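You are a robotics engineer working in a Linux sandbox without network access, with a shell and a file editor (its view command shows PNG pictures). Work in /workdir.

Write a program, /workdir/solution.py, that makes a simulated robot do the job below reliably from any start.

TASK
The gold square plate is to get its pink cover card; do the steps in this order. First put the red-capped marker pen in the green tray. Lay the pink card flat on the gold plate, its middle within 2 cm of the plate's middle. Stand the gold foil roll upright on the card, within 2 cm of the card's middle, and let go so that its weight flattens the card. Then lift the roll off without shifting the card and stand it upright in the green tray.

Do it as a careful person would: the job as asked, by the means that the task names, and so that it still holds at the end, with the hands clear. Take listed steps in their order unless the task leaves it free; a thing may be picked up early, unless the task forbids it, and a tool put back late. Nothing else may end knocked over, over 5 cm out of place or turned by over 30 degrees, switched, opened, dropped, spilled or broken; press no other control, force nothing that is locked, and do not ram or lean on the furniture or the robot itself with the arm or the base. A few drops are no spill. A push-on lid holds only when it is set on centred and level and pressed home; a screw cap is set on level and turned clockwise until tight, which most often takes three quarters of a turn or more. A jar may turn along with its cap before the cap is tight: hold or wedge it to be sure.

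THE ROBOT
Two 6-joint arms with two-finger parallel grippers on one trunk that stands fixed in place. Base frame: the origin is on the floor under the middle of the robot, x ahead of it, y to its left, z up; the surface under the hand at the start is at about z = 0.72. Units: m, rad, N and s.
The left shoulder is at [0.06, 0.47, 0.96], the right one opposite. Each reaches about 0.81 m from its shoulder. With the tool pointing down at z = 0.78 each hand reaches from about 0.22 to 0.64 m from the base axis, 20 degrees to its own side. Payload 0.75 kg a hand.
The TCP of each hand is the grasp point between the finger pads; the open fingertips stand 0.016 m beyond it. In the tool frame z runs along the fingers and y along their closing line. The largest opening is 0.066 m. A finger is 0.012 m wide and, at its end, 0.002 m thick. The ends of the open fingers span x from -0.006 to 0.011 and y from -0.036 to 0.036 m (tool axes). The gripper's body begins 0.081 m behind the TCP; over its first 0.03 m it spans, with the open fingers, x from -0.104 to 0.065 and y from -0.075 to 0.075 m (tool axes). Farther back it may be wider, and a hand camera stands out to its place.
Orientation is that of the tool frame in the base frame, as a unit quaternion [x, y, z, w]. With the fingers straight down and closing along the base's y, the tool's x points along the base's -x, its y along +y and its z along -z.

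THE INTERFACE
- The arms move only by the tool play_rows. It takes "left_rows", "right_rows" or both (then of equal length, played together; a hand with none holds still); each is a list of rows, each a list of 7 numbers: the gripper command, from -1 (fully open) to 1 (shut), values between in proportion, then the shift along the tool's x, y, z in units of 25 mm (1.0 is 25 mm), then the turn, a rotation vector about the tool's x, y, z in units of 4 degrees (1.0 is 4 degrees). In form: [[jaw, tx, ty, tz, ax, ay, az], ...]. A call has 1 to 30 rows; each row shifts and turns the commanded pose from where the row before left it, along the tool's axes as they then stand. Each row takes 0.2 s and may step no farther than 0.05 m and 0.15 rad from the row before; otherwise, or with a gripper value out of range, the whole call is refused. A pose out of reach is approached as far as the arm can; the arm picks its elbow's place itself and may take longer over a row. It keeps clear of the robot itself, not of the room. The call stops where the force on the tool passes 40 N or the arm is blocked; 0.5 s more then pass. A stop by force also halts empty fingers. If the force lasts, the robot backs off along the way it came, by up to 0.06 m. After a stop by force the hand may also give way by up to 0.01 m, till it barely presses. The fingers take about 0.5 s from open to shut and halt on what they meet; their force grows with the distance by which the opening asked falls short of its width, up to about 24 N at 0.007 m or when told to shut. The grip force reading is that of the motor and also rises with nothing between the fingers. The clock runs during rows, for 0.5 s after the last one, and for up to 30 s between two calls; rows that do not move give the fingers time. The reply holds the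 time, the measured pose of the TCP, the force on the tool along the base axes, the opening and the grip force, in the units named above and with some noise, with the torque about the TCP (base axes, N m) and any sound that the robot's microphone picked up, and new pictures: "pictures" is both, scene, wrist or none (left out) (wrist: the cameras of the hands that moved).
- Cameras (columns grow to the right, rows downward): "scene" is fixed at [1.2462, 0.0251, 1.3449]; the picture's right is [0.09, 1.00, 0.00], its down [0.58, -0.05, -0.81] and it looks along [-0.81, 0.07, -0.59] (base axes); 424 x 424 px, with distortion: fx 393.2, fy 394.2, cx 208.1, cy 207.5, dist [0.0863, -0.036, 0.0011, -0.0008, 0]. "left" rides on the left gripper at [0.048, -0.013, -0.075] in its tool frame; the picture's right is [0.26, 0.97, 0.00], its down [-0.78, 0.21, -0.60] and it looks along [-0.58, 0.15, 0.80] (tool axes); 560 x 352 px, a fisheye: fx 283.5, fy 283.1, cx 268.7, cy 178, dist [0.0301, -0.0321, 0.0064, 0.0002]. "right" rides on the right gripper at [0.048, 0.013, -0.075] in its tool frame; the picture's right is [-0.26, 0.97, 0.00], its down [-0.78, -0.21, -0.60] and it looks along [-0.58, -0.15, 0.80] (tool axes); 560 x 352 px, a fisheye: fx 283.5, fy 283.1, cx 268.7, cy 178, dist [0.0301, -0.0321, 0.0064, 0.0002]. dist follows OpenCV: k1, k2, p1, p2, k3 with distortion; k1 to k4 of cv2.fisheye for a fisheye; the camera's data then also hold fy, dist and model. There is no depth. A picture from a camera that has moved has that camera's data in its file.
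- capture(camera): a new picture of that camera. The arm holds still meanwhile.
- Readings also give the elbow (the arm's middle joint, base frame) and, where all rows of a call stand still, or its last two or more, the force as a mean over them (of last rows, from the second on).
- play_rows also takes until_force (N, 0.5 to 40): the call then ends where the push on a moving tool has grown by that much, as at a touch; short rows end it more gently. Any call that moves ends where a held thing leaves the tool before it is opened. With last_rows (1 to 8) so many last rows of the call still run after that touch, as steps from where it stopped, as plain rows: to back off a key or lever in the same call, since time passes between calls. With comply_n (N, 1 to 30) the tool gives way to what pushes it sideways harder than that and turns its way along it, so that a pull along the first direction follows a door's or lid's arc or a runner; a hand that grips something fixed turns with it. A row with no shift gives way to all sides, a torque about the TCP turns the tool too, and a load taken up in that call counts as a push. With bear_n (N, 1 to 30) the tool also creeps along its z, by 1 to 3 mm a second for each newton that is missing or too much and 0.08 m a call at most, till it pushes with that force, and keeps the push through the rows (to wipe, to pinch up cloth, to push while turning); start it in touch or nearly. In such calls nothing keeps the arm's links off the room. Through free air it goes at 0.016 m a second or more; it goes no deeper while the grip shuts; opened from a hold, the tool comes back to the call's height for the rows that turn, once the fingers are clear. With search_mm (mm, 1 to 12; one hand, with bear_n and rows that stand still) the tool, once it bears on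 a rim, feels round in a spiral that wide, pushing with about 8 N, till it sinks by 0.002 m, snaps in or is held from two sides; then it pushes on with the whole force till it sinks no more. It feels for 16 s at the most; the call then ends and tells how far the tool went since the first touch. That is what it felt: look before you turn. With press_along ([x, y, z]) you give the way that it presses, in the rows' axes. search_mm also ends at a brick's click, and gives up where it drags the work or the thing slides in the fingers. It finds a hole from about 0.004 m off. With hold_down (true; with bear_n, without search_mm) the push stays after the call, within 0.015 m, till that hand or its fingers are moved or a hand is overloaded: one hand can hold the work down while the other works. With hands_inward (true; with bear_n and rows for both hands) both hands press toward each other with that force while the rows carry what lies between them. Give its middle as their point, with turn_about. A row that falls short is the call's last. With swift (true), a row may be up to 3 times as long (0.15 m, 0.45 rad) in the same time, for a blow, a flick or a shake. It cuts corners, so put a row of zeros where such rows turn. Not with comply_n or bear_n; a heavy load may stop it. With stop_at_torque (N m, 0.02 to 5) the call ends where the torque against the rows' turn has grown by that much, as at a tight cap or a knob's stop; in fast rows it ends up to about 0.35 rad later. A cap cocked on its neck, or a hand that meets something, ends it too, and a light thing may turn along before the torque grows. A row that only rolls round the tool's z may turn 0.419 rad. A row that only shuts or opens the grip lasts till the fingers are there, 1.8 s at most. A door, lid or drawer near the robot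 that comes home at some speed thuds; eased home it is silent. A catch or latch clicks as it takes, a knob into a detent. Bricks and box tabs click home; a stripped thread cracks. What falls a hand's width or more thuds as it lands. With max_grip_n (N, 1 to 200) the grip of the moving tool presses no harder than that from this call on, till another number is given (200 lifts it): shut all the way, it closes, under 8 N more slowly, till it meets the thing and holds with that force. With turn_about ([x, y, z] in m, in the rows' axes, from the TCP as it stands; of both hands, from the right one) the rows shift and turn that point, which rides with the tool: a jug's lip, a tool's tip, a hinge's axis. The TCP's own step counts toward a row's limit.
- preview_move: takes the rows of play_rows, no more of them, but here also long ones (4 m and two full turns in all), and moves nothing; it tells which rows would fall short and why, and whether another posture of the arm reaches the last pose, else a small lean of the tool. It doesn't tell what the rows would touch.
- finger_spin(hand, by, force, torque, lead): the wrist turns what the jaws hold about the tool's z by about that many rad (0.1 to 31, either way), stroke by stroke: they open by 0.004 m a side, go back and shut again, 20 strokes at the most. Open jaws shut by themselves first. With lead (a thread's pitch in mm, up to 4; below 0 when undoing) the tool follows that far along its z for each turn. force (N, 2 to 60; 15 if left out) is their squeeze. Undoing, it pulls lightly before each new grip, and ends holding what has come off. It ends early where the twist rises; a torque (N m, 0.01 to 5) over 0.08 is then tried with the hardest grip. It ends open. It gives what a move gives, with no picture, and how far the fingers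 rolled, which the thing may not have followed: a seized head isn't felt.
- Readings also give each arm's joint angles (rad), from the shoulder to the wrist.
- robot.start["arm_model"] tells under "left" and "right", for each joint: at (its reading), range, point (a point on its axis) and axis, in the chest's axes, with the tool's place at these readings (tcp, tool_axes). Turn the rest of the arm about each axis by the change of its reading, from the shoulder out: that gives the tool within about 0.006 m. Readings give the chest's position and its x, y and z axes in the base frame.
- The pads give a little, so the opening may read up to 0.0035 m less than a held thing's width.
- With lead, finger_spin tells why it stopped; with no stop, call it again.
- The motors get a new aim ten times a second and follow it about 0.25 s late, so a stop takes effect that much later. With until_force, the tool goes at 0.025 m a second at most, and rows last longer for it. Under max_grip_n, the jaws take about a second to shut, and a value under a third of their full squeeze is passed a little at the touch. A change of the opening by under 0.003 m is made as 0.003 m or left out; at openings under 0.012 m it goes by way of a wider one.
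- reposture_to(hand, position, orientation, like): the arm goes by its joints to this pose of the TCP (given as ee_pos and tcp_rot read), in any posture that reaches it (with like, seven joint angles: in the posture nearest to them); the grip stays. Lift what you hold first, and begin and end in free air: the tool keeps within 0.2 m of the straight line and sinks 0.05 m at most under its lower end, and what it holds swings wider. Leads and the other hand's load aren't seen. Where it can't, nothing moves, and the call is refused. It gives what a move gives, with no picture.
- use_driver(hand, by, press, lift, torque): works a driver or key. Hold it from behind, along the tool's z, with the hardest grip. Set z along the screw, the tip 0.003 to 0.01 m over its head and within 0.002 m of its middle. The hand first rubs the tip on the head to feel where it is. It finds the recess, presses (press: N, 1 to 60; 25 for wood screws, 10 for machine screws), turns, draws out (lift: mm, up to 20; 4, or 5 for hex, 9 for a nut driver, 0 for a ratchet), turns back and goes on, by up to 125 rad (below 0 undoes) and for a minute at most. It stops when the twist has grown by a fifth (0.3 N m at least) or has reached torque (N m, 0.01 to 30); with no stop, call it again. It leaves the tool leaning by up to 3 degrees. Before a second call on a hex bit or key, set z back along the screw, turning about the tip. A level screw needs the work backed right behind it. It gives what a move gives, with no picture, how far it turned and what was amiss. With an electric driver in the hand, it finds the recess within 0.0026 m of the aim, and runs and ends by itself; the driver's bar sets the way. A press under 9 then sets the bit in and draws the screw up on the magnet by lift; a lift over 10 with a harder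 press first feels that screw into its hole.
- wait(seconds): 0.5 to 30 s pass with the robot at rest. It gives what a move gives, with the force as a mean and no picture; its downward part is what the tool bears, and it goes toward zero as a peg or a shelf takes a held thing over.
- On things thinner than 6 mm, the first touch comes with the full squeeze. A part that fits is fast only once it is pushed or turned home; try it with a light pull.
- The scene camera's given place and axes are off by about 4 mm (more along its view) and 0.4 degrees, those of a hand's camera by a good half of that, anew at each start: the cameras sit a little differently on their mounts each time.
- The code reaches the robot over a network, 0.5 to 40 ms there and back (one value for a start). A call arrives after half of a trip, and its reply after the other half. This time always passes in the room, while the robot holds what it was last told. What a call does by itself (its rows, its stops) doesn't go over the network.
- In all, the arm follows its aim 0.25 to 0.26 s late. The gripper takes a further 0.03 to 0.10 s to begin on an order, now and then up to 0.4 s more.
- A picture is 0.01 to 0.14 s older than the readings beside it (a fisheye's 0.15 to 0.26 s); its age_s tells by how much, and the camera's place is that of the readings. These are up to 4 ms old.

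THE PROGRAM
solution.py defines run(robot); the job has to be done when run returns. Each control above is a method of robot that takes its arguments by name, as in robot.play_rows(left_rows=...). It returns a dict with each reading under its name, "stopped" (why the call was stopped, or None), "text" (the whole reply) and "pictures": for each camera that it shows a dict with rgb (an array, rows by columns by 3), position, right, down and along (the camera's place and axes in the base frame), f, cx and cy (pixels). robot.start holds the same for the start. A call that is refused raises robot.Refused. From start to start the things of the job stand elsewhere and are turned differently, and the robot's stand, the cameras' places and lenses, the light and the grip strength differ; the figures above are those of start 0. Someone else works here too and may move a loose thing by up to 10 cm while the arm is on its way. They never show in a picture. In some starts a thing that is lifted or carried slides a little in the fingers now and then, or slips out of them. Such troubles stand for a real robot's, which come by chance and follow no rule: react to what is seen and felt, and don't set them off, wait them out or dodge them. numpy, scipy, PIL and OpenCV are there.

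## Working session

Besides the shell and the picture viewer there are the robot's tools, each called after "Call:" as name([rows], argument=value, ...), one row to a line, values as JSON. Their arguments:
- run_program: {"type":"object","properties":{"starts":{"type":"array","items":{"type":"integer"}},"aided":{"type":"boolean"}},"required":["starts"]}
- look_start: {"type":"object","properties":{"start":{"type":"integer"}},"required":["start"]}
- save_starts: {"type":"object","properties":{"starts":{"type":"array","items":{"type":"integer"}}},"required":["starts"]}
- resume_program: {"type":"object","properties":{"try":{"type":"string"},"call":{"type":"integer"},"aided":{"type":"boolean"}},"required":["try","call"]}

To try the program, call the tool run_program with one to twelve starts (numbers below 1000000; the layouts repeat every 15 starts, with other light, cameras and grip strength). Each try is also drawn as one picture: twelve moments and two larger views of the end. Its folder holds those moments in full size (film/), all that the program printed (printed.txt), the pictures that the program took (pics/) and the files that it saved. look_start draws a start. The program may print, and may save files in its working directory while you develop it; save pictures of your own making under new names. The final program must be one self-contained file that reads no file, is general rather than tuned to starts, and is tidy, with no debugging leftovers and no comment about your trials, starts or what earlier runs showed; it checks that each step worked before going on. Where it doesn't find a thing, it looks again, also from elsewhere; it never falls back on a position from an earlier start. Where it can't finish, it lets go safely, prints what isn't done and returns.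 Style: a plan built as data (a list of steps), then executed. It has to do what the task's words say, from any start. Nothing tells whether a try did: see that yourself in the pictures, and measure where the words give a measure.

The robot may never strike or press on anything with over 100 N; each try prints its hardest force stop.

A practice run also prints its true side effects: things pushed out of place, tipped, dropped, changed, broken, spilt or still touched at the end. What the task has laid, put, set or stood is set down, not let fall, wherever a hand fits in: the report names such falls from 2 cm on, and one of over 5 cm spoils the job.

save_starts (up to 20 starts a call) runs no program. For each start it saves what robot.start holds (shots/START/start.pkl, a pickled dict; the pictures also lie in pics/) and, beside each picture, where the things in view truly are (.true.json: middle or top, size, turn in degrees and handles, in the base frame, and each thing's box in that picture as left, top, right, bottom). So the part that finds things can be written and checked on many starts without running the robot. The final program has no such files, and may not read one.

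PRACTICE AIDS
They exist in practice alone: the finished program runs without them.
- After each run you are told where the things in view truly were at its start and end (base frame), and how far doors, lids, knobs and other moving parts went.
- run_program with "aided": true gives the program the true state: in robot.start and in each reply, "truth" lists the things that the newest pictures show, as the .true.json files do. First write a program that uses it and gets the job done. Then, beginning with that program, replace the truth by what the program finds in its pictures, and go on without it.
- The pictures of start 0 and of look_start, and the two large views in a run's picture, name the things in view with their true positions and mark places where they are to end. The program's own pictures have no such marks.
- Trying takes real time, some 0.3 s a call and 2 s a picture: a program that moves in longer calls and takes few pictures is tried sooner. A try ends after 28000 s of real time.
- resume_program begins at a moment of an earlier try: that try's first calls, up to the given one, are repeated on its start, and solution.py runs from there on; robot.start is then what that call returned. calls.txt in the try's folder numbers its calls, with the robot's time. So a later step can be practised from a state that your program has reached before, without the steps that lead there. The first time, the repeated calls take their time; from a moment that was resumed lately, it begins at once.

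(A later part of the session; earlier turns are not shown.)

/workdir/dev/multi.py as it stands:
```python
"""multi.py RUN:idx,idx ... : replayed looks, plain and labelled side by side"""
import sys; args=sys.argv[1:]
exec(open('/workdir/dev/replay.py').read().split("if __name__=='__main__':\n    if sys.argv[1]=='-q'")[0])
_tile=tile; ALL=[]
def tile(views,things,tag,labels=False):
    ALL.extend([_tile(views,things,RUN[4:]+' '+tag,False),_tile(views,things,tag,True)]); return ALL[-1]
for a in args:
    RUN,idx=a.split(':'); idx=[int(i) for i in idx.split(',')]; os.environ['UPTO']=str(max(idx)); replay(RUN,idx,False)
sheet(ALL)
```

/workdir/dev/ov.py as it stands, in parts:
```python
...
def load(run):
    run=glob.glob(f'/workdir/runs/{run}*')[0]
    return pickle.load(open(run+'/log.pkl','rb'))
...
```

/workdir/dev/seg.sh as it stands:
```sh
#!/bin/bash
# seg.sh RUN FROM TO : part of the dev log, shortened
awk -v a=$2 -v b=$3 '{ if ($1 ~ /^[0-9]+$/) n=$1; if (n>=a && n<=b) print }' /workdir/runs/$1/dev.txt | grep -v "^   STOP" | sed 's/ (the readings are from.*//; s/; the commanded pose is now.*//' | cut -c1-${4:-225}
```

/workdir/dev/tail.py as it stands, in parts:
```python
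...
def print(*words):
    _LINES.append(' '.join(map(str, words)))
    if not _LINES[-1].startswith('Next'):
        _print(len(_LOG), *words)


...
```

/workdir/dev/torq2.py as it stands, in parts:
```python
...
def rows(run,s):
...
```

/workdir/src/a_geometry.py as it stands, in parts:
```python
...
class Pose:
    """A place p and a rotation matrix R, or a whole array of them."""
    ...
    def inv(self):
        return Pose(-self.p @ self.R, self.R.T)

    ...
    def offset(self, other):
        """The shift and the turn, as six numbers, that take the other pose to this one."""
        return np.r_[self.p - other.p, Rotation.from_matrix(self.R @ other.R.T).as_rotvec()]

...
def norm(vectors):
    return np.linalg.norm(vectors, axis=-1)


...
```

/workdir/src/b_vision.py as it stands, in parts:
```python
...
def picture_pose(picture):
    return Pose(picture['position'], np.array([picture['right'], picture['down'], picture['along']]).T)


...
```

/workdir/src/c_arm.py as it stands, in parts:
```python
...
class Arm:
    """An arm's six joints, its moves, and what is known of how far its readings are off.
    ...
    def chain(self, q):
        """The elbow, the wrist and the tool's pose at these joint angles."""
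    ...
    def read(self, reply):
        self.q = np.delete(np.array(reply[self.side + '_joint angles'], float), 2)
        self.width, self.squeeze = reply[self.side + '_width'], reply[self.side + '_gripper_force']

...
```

```bash
cd /workdir && cat > /tmp/fr.py <<'E'
exec(open("/workdir/dev/torq2.py").read().rsplit("if __name__",1)[0])
bins=[0.6,0.75,0.85,0.95,1.05,1.2,1.5,2.0,2.4]
print(bins)
for run in sorted(glob.glob('runs/010*')+glob.glob('runs/012*')):
    for s in('left','right'):
        t=rows(os.path.basename(run),s)
        if len(t)<10: continue
        F=norm(t[:,19:22]); line=run[5:].ljust(12)+s[0]+' '
        for name,sel in(('in',(t[:,19]>0)&(t[:,-2]==0)),('out',(t[:,19]<0)&(t[:,-2]==0)),('Lin',(t[:,19]>0)&(t[:,-2]==1)),('Lout',(t[:,19]<0)&(t[:,-2]==1))):
            line+=' |'+name
            for a,b in zip(bins,bins[1:]):
                k=sel&(t[:,3]>=a)&(t[:,3]<b); line+=f'{F[k].max():3.0f}' if k.any() else '  .'
        lifts=[(round(t[i-1,3],2),int(t[i,-1])) for i in range(2,len(t)) if t[i-1,-2] and not t[i-2,-2]]
        print(line,' '.join(f"{a}{'S'*b}" for a,b in lifts[:4]))
E
python3 /tmp/fr.py
```

```text
[0.6, 0.75, 0.85, 0.95, 1.05, 1.2, 1.5, 2.0, 2.4]
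010_start0  l  |in  .  .  .  . 26 23 19 14 |out  .  . 27 23 22 21 17  . |Lin  .  . 12  6 25  .  .  . |Lout  .  . 16 26  .  .  .  . 1.06 0.92
010_start0  r  |in  . 19  . 31 29 25  . 15 |out  . 24  . 22 23 23  .  . |Lin 23  .  .  . 11  .  .  . |Lout 37 10  .  . 23  .  .  . 1.11
010_start3  l  |in  .  .  .  . 26 24 18 17 |out  .  .  .  . 22 22 14 13 |Lin  .  .  .  . 12 19  .  . |Lout  .  .  .  . 24 21  .  . 1.13 1.25
010_start3  r  |in  .  . 30  . 28 24  . 14 |out  .  . 30 24 23 20  .  . |Lin  .  .  .  . 23  .  .  . |Lout  .  .  . 26  .  .  .  . 1.14
010_start4  l  |in  . 31 32 27 25 24 19 14 |out  . 28 27 24 22 18 14  1 |Lin  .  . 22 34  .  .  .  . |Lout  .  .  .  7  .  .  .  . 0.87
010_start4  r  |in  .  . 29 33 28  . 18 15 |out  .  . 27  9 27 21 12  . |Lin  .  .  . 25  .  .  .  . |Lout  .  . 12  .  .  . 20  . 0.96
010_start5  l  |in  .  . 24  5 23 21 18 16 |out  . 30  .  .  . 17 17 13 |Lin  .  .  .  .  . 17  .  . |Lout  .  .  . 27  . 22  .  . 1.47 1.37
010_start5  r  |in  .  .  . 28 25 24  . 14 |out  .  . 27 26 23 21  .  . |Lin  .  .  .  .  .  .  .  . |Lout  .  .  . 26  . 13  .  . 1.21
012_start0  l  |in  .  .  . 11 25 20 18 13 |out  .  . 28 25 22 21 16  . |Lin  .  . 12 26 17  .  .  . |Lout  .  . 14 27  .  .  .  . 1.05 0.93
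012_start0  r  |in  .  .  . 30 27 26 16 15 |out  .  .  . 28 24 21 16  . |Lin  .  .  .  . 27  .  .  . |Lout  .  .  .  .  .  .  .  . 1.13
012_start10 l  |in 35 36 33 21 28 24 19 16 |out 31 31 26 26 25 20 17 14 |Lin 11 34 13  . 14 14  .  . |Lout  . 30 27  . 25  .  .  . 0.81S 0.82S 0.8S 0.85S
012_start10 r  |in  .  .  . 24  .  . 18 13 |out  .  . 28 25  .  . 15  . |Lin  .  .  .  .  .  .  .  . |Lout  .  .  .  .  .  .  .  . 
012_start11 l  |in 19  .  .  . 28 20 18 16 |out  .  .  . 24 22 22 17  9 |Lin  .  .  .  .  . 20  .  . |Lout 32 19 28 27  . 12  .  . 1.01 1.32
012_start11 r  |in  .  .  .  . 24 20  . 13 |out  .  .  .  . 23 20  .  2 |Lin  .  .  .  .  .  .  .  . |Lout  .  .  .  .  .  .  .  . 
012_start12 l  |in 19 32 32 30 24  7 18 14 |out 33 32  9 26  . 19 16  . |Lin  .  .  .  .  .  .  6  . |Lout  .  . 29 27  .  . 17  . 1.98 1.54
012_start13 l  |in  .  . 10  9 24 20 18 13 |out  .  . 27 26 23 18 16 13 |Lin  .  . 28  .  .  .  .  . |Lout  .  . 29  . 22  .  .  . 0.86 0.94
012_start13 r  |in  .  .  . 26  .  . 12 15 |out  .  .  . 24 23 19 16  . |Lin  .  .  .  . 11  .  4  . |Lout  .  .  .  . 22  . 14  . 1.06
012_start14 l  |in  .  .  .  .  .  .  . 16 |out  .  .  .  .  .  .  . 13 |Lin  .  .  .  .  .  .  .  . |Lout  .  .  .  .  .  .  .  . 
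012_start6  l  |in  .  .  . 28  . 21 19 14 |out  .  . 18 22 20 19 15  . |Lin  .  .  .  . 27  5  .  . |Lout  .  .  . 12  . 11  .  . 0.99
012_start6  r  |in  . 34  . 28 27 25 10 15 |out  . 30  2 24 24 20 15  2 |Lin  . 34 32  .  .  .  .  . |Lout  . 32  .  .  .  .  .  . 0.8S 0.79S 0.83S 0.81S
012_start7  l  |in  .  4  . 26 25 22 19 16 |out  . 29 28  . 23 17 17 13 |Lin  .  8 34  .  7 24  .  . |Lout  . 32 30  .  . 17  .  . 1.44 0.84
012_start7  r  |in  . 35  .  6 28  7  . 15 |out 36 19 30 29 26 22  .  . |Lin  .  . 33  .  5  .  .  . |Lout  .  . 32 26 12  .  .  . 1.15
012_start8  l  |in  .  .  . 30 25  4 19 14 |out  .  .  . 26 24 14 18  . |Lin  .  .  .  . 15  3 20  . |Lout  .  .  .  . 22 18 19  . 1.09 1.6
012_start8  r  |in  .  .  . 15 27 24 14 14 |out  .  . 12 24 23 20 17  2 |Lin  .  7  .  .  . 12  .  . |Lout  . 29 26  .  . 14  .  . 1.31 1.26
012_start9  l  |in  .  . 27  . 28 23 21 17 |out  .  . 31  . 23 21 19 14 |Lin  .  .  .  .  .  .  .  . |Lout  .  .  .  .  .  .  .  . 
```

```bash
cd /workdir && dev/seg.sh 012_start9 38 73; echo; dev/seg.sh 012_start14 1 27
```

```text
   38  58.1 look 0.1s tray[13,7,1] card[11,8,0] roll[12,8,1] plate[12,7,1] pen[11,6,0]
Next: lay the card on the plate
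   42  73.6 travel 0.0s left to [476. 349. 838.] dip 11 err [-3.1  1.1 -1.5] [0.3 0.2 0.1] q [0.74, 0.64, 2.31, 1.03, -1.3, 1.31] w 65.6
   44  73.6 look 0.2s tray[13,7,1] card[12,7,0] roll[12,7,0] plate[12,7,0] pen[11,6,0] | left off [15.4 25.8 -6.8] [-5.3  1.   5.2] loc [ 0.4  1.3 -0.4]
   45  75.1 move left to [477. 346. 838.] err [ 1.5 -0.1  5.2] [-0.4 -0.4  0.2] w 65.6/0.1 play [ 1. -4. 38. 13.]
   47  75.1 look 0.3s tray[13,7,1] card[14,8,0] roll[12,7,0] plate[12,7,1] pen[11,6,0] | left off [15.4 26.4 -9.1] [-5.4  1.5  5.2] loc [-0.2  1.6 -1.7]
   48  77.1 move left to [511. 358. 831.] err [-0.1 -1.  -0.8] [-0.2 -0.2 -0.1] w 65.6/0.1 play [ 4. -5. 39. 11.]
   50  77.1 look 0.2s tray[13,7,1] card[13,8,0] roll[12,8,0] plate[12,7,1] pen[11,6,0] | left off [14.8 27.2 -9.2] [-5.5  1.5  5.1] loc [-0.7  1.4 -1.9]
   51  79.3 move left to [552. 372. 822.] err [0.2 0.9 0.1] [ 0.  -0.1 -0.2] w 65.6/0.2 play [ 4. -4. 39. 14.]
   53  79.3 look 0.3s tray[13,7,1] card[13,7,0] roll[12,7,1] plate[12,7,1] pen[11,6,0] | left off [14.3 27.5 -9.7] [-5.7  1.3  5. ] loc [-0.9  0.8 -2.2]
   54  81.5 jaw 0 -> 1.4/33.5
   55  83.0 move left to [552. 372. 846.] err [ 0.6  0.5 -1. ] [-0.1  0.4 -0.2] w 1.4/33.0 play [ 3. -3. 38. 14.]
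   57  83.0 look 0.6s tray[13,7,1] card![12,8,1] roll[13,7,0] plate[12,7,1] pen[11,6,0] | left off [14.1 25.9 -6.7] [-5.9  1.2  4.8] loc [-1.   0.1  0.5] | slid [-0.7 -1.1  1.5] [ 0.8  0.2 -0.1] tilt 11
   57  83.0 travel 0.1s left to [468. 368. 805.] dip 27 err [84.4  3.6 42.7] [  8.8 -13.1 -29.9] q [0.54, 0.64, 2.14, 0.86, -1.17, 1.19] w 1.4
the left arm has no free way
   57  83.0 travel 0.1s left to [468. 368. 805.] dip 27 err [84.4  3.6 42.7] [  8.8 -13.1 -29.9] q [0.54, 0.64, 2.14, 0.86, -1.17, 1.19] w 1.4
the left arm has no free way
   59  91.3 travel 0.0s left to [356. 186. 802.] dip 27 err [ 1.3 -0.   2.7] [-0.2 -0.6 -0. ] q [0.49, 0.53, 2.41, -0.99, -1.0, 1.66] w 1.4
   61  91.3 look 0.7s tray[12,8,1] card![12,6,-1] roll[12,6,1] plate[12,7,1] pen[11,5,0] | left off [34.5 17.9 -3.1] [-0.1  3.5  6.7] loc [-0.   0.7 -0.5] | slid [-0.9 -1.3 -0.1] [1.2 0.1 0.1] tilt 26
   63  94.2 move left to [356. 184. 788.] err [ 0.2  0.2 -0.2] [-0.1  0.2  0.1] w 1.4/32.9 play [ 2. -3. 35. 14.]
   64  95.8 move left to [356. 184. 776.] err [-0.7 -1.2 -0.5] [ 0.3  0.3 -0.4] w 1.4/33.5 play [ 2. -3. 35. 14.]
   66 100.4 move left to [339. 245. 776.] err [ 3.8 -0.8  2.7] [ 0.  -0.8 -0. ] w 66.0/0.0 play [ 0. -8. 33. 11.]
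   68 100.4 look 0.3s tray[13,6,1] card[12,8,0] roll[12,6,1] plate[12,7,1] pen[11,6,0] | left off [32.7 19.5 -6. ] [0.6 2.9 6.7] loc [-0.5  1.  -0.8]
   72 115.8 travel 0.0s left to [ 310.  470. 1000.] dip 90 err [-0.3  1.   1.8] [ 0.2 -0.4  0.1] q [0.06, -0.39, 2.16, -0.07, 1.34, -0.02] w 66.0
   73 115.8 look 0.1s tray[13,7,1] card[12,7,0] roll[12,6,1] plate[12,7,1] pen[11,6,0]
Next: lay the card on the plate
no way to take the card to its place

    1   2.1 travel 0.0s left to [ 310.  470. 1000.] dip 90 err [ 0.   6.1 12.9] [-0.4 -1.   0.1] q [-0.03, -0.47, 2.2, 0.01, 1.39, -0.03] w 66.0
    2   8.4 travel 0.0s right to [ 310. -470. 1000.] dip 90 err [-0.6 -0.3  4.9] [ 0.8 -1.1  0.4] q [-0.01, -0.36, 2.12, 0.01, 1.36, -0.02] w 66.0
    3   8.4 look 0.6s tray[-2,5,1] card[-4,8,0] plate[-4,6,1] pen[-5,4,0] roll[-4,8,0]
Next: put the marker pen in the tray
    4  12.9 travel 0.0s left to [286. 480. 811.] dip 65 err [ -5.4   4.4 -17.1] [ 0.2 -0.4  0. ] q [0.08, 0.17, 2.43, -0.2, 0.96, -0.65] w 66.0
    6  12.9 look 0.3s tray[-2,4,1] card[-4,8,0] plate[2,18,1] pen[7,15,0] roll[-4,8,0] | left off [-9.8 -7.  -0.5] [-1.9  1.4 -3.4] loc [-0.5 -0.5  0.1]
    9  16.3 move left to [299. 494. 811.] err [ 2.8 -1.5 -5.9] [-0.5 -0.9 -0.1] w 40.0/0.1 play [30.  2. 55. 24.]
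   11  16.3 look 0.2s tray[-2,5,1] card[-4,8,0] plate[2,16,0] pen[3,11,0] roll[-5,9,0] | left off [-14.6  -9.7   0.3] [-1.4  0.1 -4.9] loc [-1.1 -0.7  0.5]
   14  19.8 move left to [281. 495. 779.] err [ 2.4 -0.  -1.6] [-0.4 -0.6 -0.1] w 40.0/0.1 play [48.  2. 74. 19.]
   16  19.8 look 0.3s tray[-2,5,1] card[-4,8,0] plate[-1,15,0] pen[0,11,0] roll[-4,8,0] | left off [-15.8 -12.9   2.2] [-1.1 -0.9 -5.3] loc [-0.8 -1.3  1.5]
   19  23.6 move left to [261. 502. 738.] err [ 0.4  0.6 -0.3] [-0.1 -0.3  0.4] w 40.0/0.0 play [59.  4. 82. 21.]
   21  23.6 look 0.2s tray[-2,5,1] card[-4,8,0] plate[-10,13,1] pen[2,12,0] roll[-4,8,0] | left off [-14.4 -15.4   3.8] [-1.7 -2.2 -4.6] loc [-0.  -2.   2.1]
   22  24.7 move left to [263. 504. 738.] err [ 0.2 -0.5 -0.9] [-0.  -0.3 -0.5] w 40.0/0.1 play [59.  5. 82. 23.]
   23  26.3 jaw 0 -> 0.0/24.6
   24  27.4 jaw 40 -> 40.0/0.0
   25  29.5 move left to [286. 480. 811.] err [-2.5 -5.8  7.4] [-0.5  0.2 -0.1] w 40.0/0.1 play [54.  6. 71. 26.]
the fingers did not get hold of the pen
   26  33.2 travel 0.0s left to [ 310.  470. 1000.] dip 90 err [-11.5   0.   23.2] [-1.   0.2 -1.5] q [-0.07, -0.41, 2.12, 0.02, 1.48, -0.03] w 40.0
```

```bash
cd /workdir && python3 dev/multi.py 012_start14:6,15,20 012_start9:57 2>&1 | cut -c1-200| tail -8
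```

```text
  6 0.3s tray[2,-1,1] card[0,2,0] plate[6,12,1] pen[11,9,0] roll[0,2,0] | l [-9.8 -7.  -0.5] [-1.9  1.4 -3.4] loc [-0.5 -0.5  0.1]
 11 0.2s tray[2,-1,1] card[0,3,0] plate[6,10,0] pen[7,5,0] roll[-1,3,0] | l [-14.6  -9.7   0.3] [-1.4  0.1 -4.9] loc [-1.1 -0.7  0.5]
 16 0.2s tray[2,-1,1] card[0,3,0] plate[4,9,0] pen[5,5,0] roll[0,2,0] | l [-15.8 -12.9   2.2] [-1.1 -0.9 -5.3] loc [-0.8 -1.3  1.5]
```

```bash
cd /workdir && python3 dev/multi.py 012_start14:6,11,16,21 2>&1 | cut -c1-200| tail -8
```

```text
  6 0.2s tray[2,-1,1] card[0,2,0] plate[6,12,1] pen[11,9,0] roll[0,2,0] | l [-9.8 -7.  -0.5] [-1.9  1.4 -3.4] loc [-0.5 -0.5  0.1]
 11 0.2s tray[2,-1,1] card[0,3,0] plate[6,10,0] pen[7,5,0] roll[-1,3,0] | l [-14.6  -9.7   0.3] [-1.4  0.1 -4.9] loc [-1.1 -0.7  0.5]
 16 0.2s tray[2,-1,1] card[0,3,0] plate[4,9,0] pen[5,5,0] roll[0,2,0] | l [-15.8 -12.9   2.2] [-1.1 -0.9 -5.3] loc [-0.8 -1.3  1.5]
 21 0.2s tray[2,-1,1] card[0,3,0] plate[-6,7,1] pen[6,7,0] roll[0,2,0] | l [-14.4 -15.4   3.8] [-1.7 -2.2 -4.6] loc [-0.  -2.   2.1]
```

View /workdir/pics/ov.png

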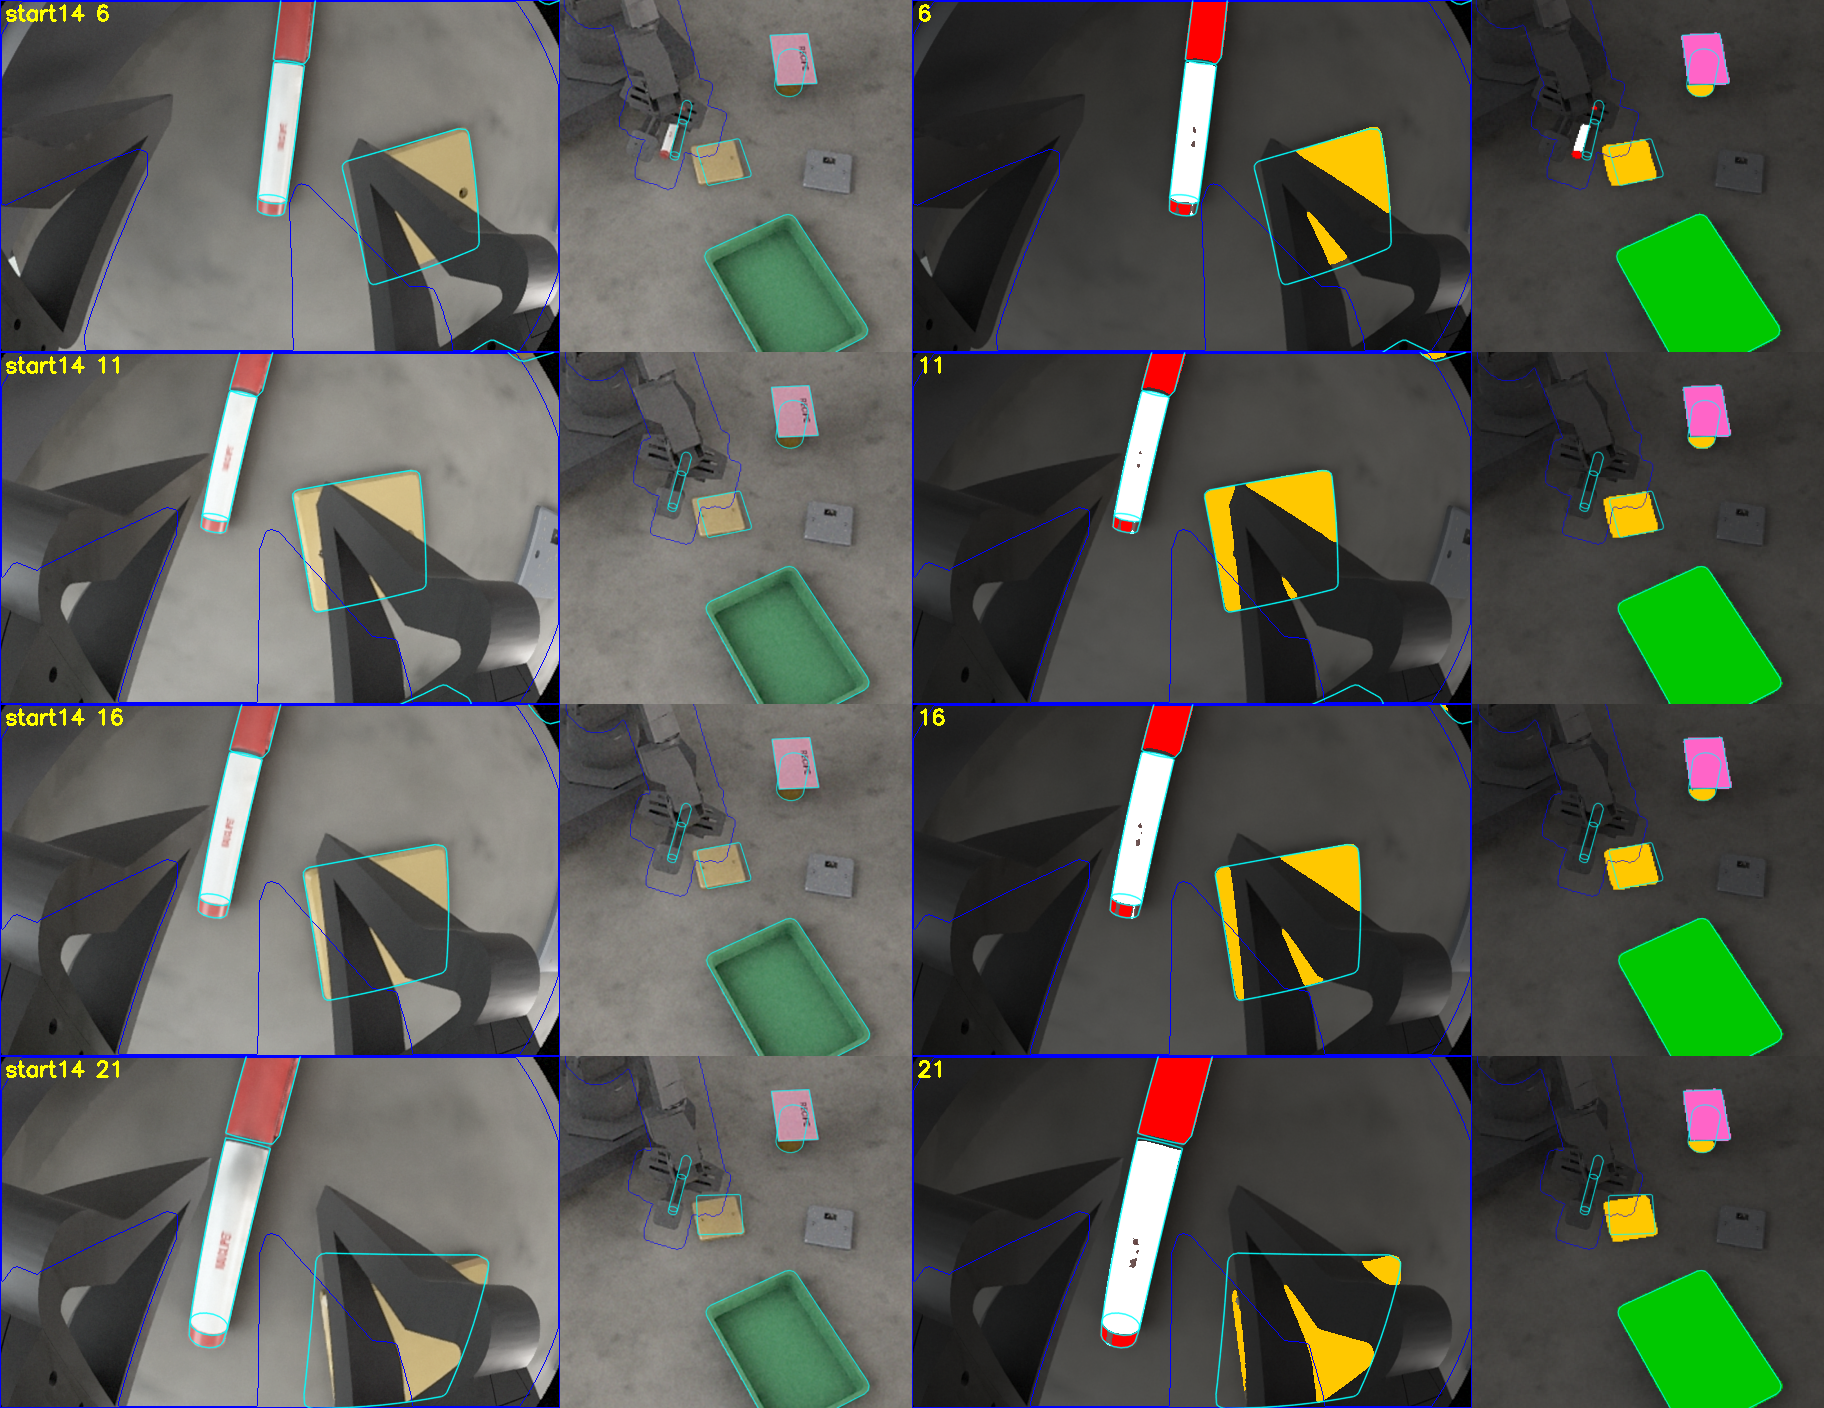

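```bash
cd /workdir && python3 - <<'E'
exec(open('/workdir/dev/ov.py').read().split("if __name__")[0])
np.set_printoptions(precision=4)
for run in ('012_start14','012_start13'):
    D=load(run); S=D['start']; rb=types.SimpleNamespace(start=S)
    for s in('left','right'):
        a=Arm(rb,s); p=Pose(S[s+'_ee_pos'],Rotation.from_quat(S[s+'_tcp_rot']).as_matrix())
        print(run,s,S[s+'_joint angles'],S['arm_model'][s]['at'],'chain-read',a.chain(a.q)[2].offset(p),'mount',a.given_mount.p,(p.inv()@picture_pose(S['pictures'][s])).p,'found',a.mount.p-a.given_mount.p,a.lengths,a.crank,a.shoulder,a.sense)
    print(S['arm_model']['left'])
    r=D['log'][0]['reply']; a=Arm(rb,'left'); a.read(r); p=Pose(r['left_ee_pos'],Rotation.from_quat(r['left_tcp_rot']).as_matrix()); print(a.chain(a.q)[2].offset(p))
print('all starts')
for n in range(60):
    S=pickle.load(open(f'/workdir/shots/{n}/start.pkl','rb')); rb=types.SimpleNamespace(start=S)
    for s in('left','right'):
        a=Arm(rb,s); p=Pose(S[s+'_ee_pos'],Rotation.from_quat(S[s+'_tcp_rot']).as_matrix()); o=a.chain(a.q)[2].offset(p)
        if norm(o[:3])>0.002 or norm(o[3:])>0.005: print(n,s,o,a.q)
E
```

```text
012_start14 left [0.22, -0.251, 0.0, 1.887, -0.002, 1.517, 0.218] [0.21974, -0.25115, 0.0, 1.88757, -0.0014, 1.51634, 0.21869] chain-read [ 0.033  -0.0075  0.      0.0004  0.0007 -0.0021] mount [ 0.0803 -0.0059 -0.0729] [ 0.0472 -0.0132 -0.0734] found [-0.003   0.0075  0.005 ] [0.3059 0.3001 0.1997] 0.30646274342344926 [0.06   0.4699 0.96  ] -1.0
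012_start14 right [1.155, 0.892, 0.0, 0.463, 0.0, 1.806, 1.154] [1.15506, 0.89151, 0.0, 0.46164, 0.0007, 1.80589, 1.15296] chain-read [-0.0001 -0.0004 -0.0004 -0.0018  0.0018 -0.001 ] mount [ 0.048   0.0126 -0.0759] [ 0.0479  0.0124 -0.0756] found [ 0.0005 -0.001   0.0005] [0.3059 0.3    0.1997] 0.19572725105169342 [ 0.06   -0.4701  0.96  ] 1.0
{'at': [0.21974, -0.25115, 0.0, 1.88757, -0.0014, 1.51634, 0.21869], 'range': [[-3.05433, 3.05433], [-1.81514, 1.22173], [0.0, 0.0], [0.03491, 3.10669], [-3.05433, 3.05433], [-1.8326, 2.19911], [-3.05433, 3.05433]], 'point': [[0.06, 0.47, -0.048], [0.06, 0.47, 0.0], [0.06, 0.47, 0.0], [0.0435, 0.4737, 0.3054], [0.2383, 0.4302, 0.2923], [0.3357, 0.4084, 0.2857], [0.3346, 0.4088, 0.181]], 'axis': [[0.0, 0.0, -1.0], [0.218, 0.976, 0.0], [0.0, 0.0, 0.0], [0.218, 0.976, 0.0], [-0.9739, 0.2175, 0.0655], [0.2181, 0.9759, 0.0014], [0.0105, -0.0038, 0.9999]], 'slides': [False, False, False, False, False, False, False], 'tcp': [0.3337, 0.4092, 0.086], 'tool_axes': [[-1.0, 0.0003, 0.0097], [0.0003, 1.0, 0.0038], [-0.0097, 0.0038, -0.9999]]}
[ 0.033   0.0007  0.0074 -0.0004  0.0012 -0.0008]
012_start13 left [0.707, 0.134, 0.0, 1.595, 0.0, 1.424, 0.705] [0.70599, 0.13422, 0.0, 1.59523, 0.0, 1.42349, 0.70459] chain-read [-0.0006 -0.0001  0.0001 -0.0006  0.0027 -0.002 ] mount [ 0.047  -0.013  -0.0732] [ 0.0474 -0.0129 -0.0734] found [-0.002   0.0015  0.0005] [0.3058 0.3    0.1998] 0.19578526842289706 [0.06   0.47   0.9601] -1.0
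012_start13 right [0.935, 0.442, 0.0, 1.251, 0.002, 1.463, 0.934] [0.9355, 0.44122, 0.0, 1.25158, 0.0014, 1.46224, 0.93305] chain-read [ 0.     -0.0002 -0.0001 -0.0004  0.0022 -0.0012] mount [ 0.0482  0.0122 -0.0756] [ 0.048   0.0121 -0.0756] found [-0.001   0.0015  0.002 ] [0.3059 0.2999 0.1997] 0.1959559068957482 [ 0.06   -0.47    0.9601] 1.0
{'at': [0.70599, 0.13422, 0.0, 1.59523, 0.0, 1.42349, 0.70459], 'range': [[-3.05433, 3.05433], [-1.81514, 1.22173], [0.0, 0.0], [0.03491, 3.10669], [-3.05433, 3.05433], [-1.8326, 2.19911], [-3.05433, 3.05433]], 'point': [[0.06, 0.47, -0.048], [0.06, 0.47, 0.0], [0.06, 0.47, 0.0], [0.1354, 0.4057, 0.2893], [0.2857, 0.2775, 0.2578], [0.3608, 0.2135, 0.242], [0.36, 0.2142, 0.1372]], 'axis': [[0.0, 0.0, -1.0], [0.6488, 0.7609, 0.0], [0.0, 0.0, 0.0], [0.6488, 0.7609, 0.0], [-0.7514, 0.6407, 0.1579], [0.6488, 0.7609, 0.0], [0.0085, -0.0072, 0.9999]], 'slides': [False, False, False, False, False, False, False], 'tcp': [0.3592, 0.2149, 0.0422], 'tool_axes': [[-1.0, 0.0006, 0.0077], [0.0006, 1.0, 0.0072], [-0.0077, 0.0072, -0.9999]]}
[-0.0003 -0.0001 -0.0002  0.0011  0.0004 -0.001 ]
all starts
14 left [ 0.033  -0.0075  0.      0.0004  0.0007 -0.0021] [ 0.22  -0.251  1.887 -0.002  1.517  0.218]
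39 left [ 0.0343 -0.0105  0.0003 -0.0009  0.0005 -0.0022] [ 0.293 -0.255  1.74   0.002  1.667  0.291]
44 left [ 0.0692  0.0058 -0.0001 -0.0007  0.0005  0.0001] [-0.079 -0.311  1.826 -0.002  1.635 -0.079]
54 left [ 0.0197 -0.0082 -0.0004 -0.001   0.0022 -0.0006] [ 0.396 -0.23   2.023  0.002  1.361  0.393]
59 left [ 0.054  -0.0131 -0.0002  0.0004  0.0016 -0.0018] [ 0.239 -0.286  1.756 -0.002  1.682  0.237]
```

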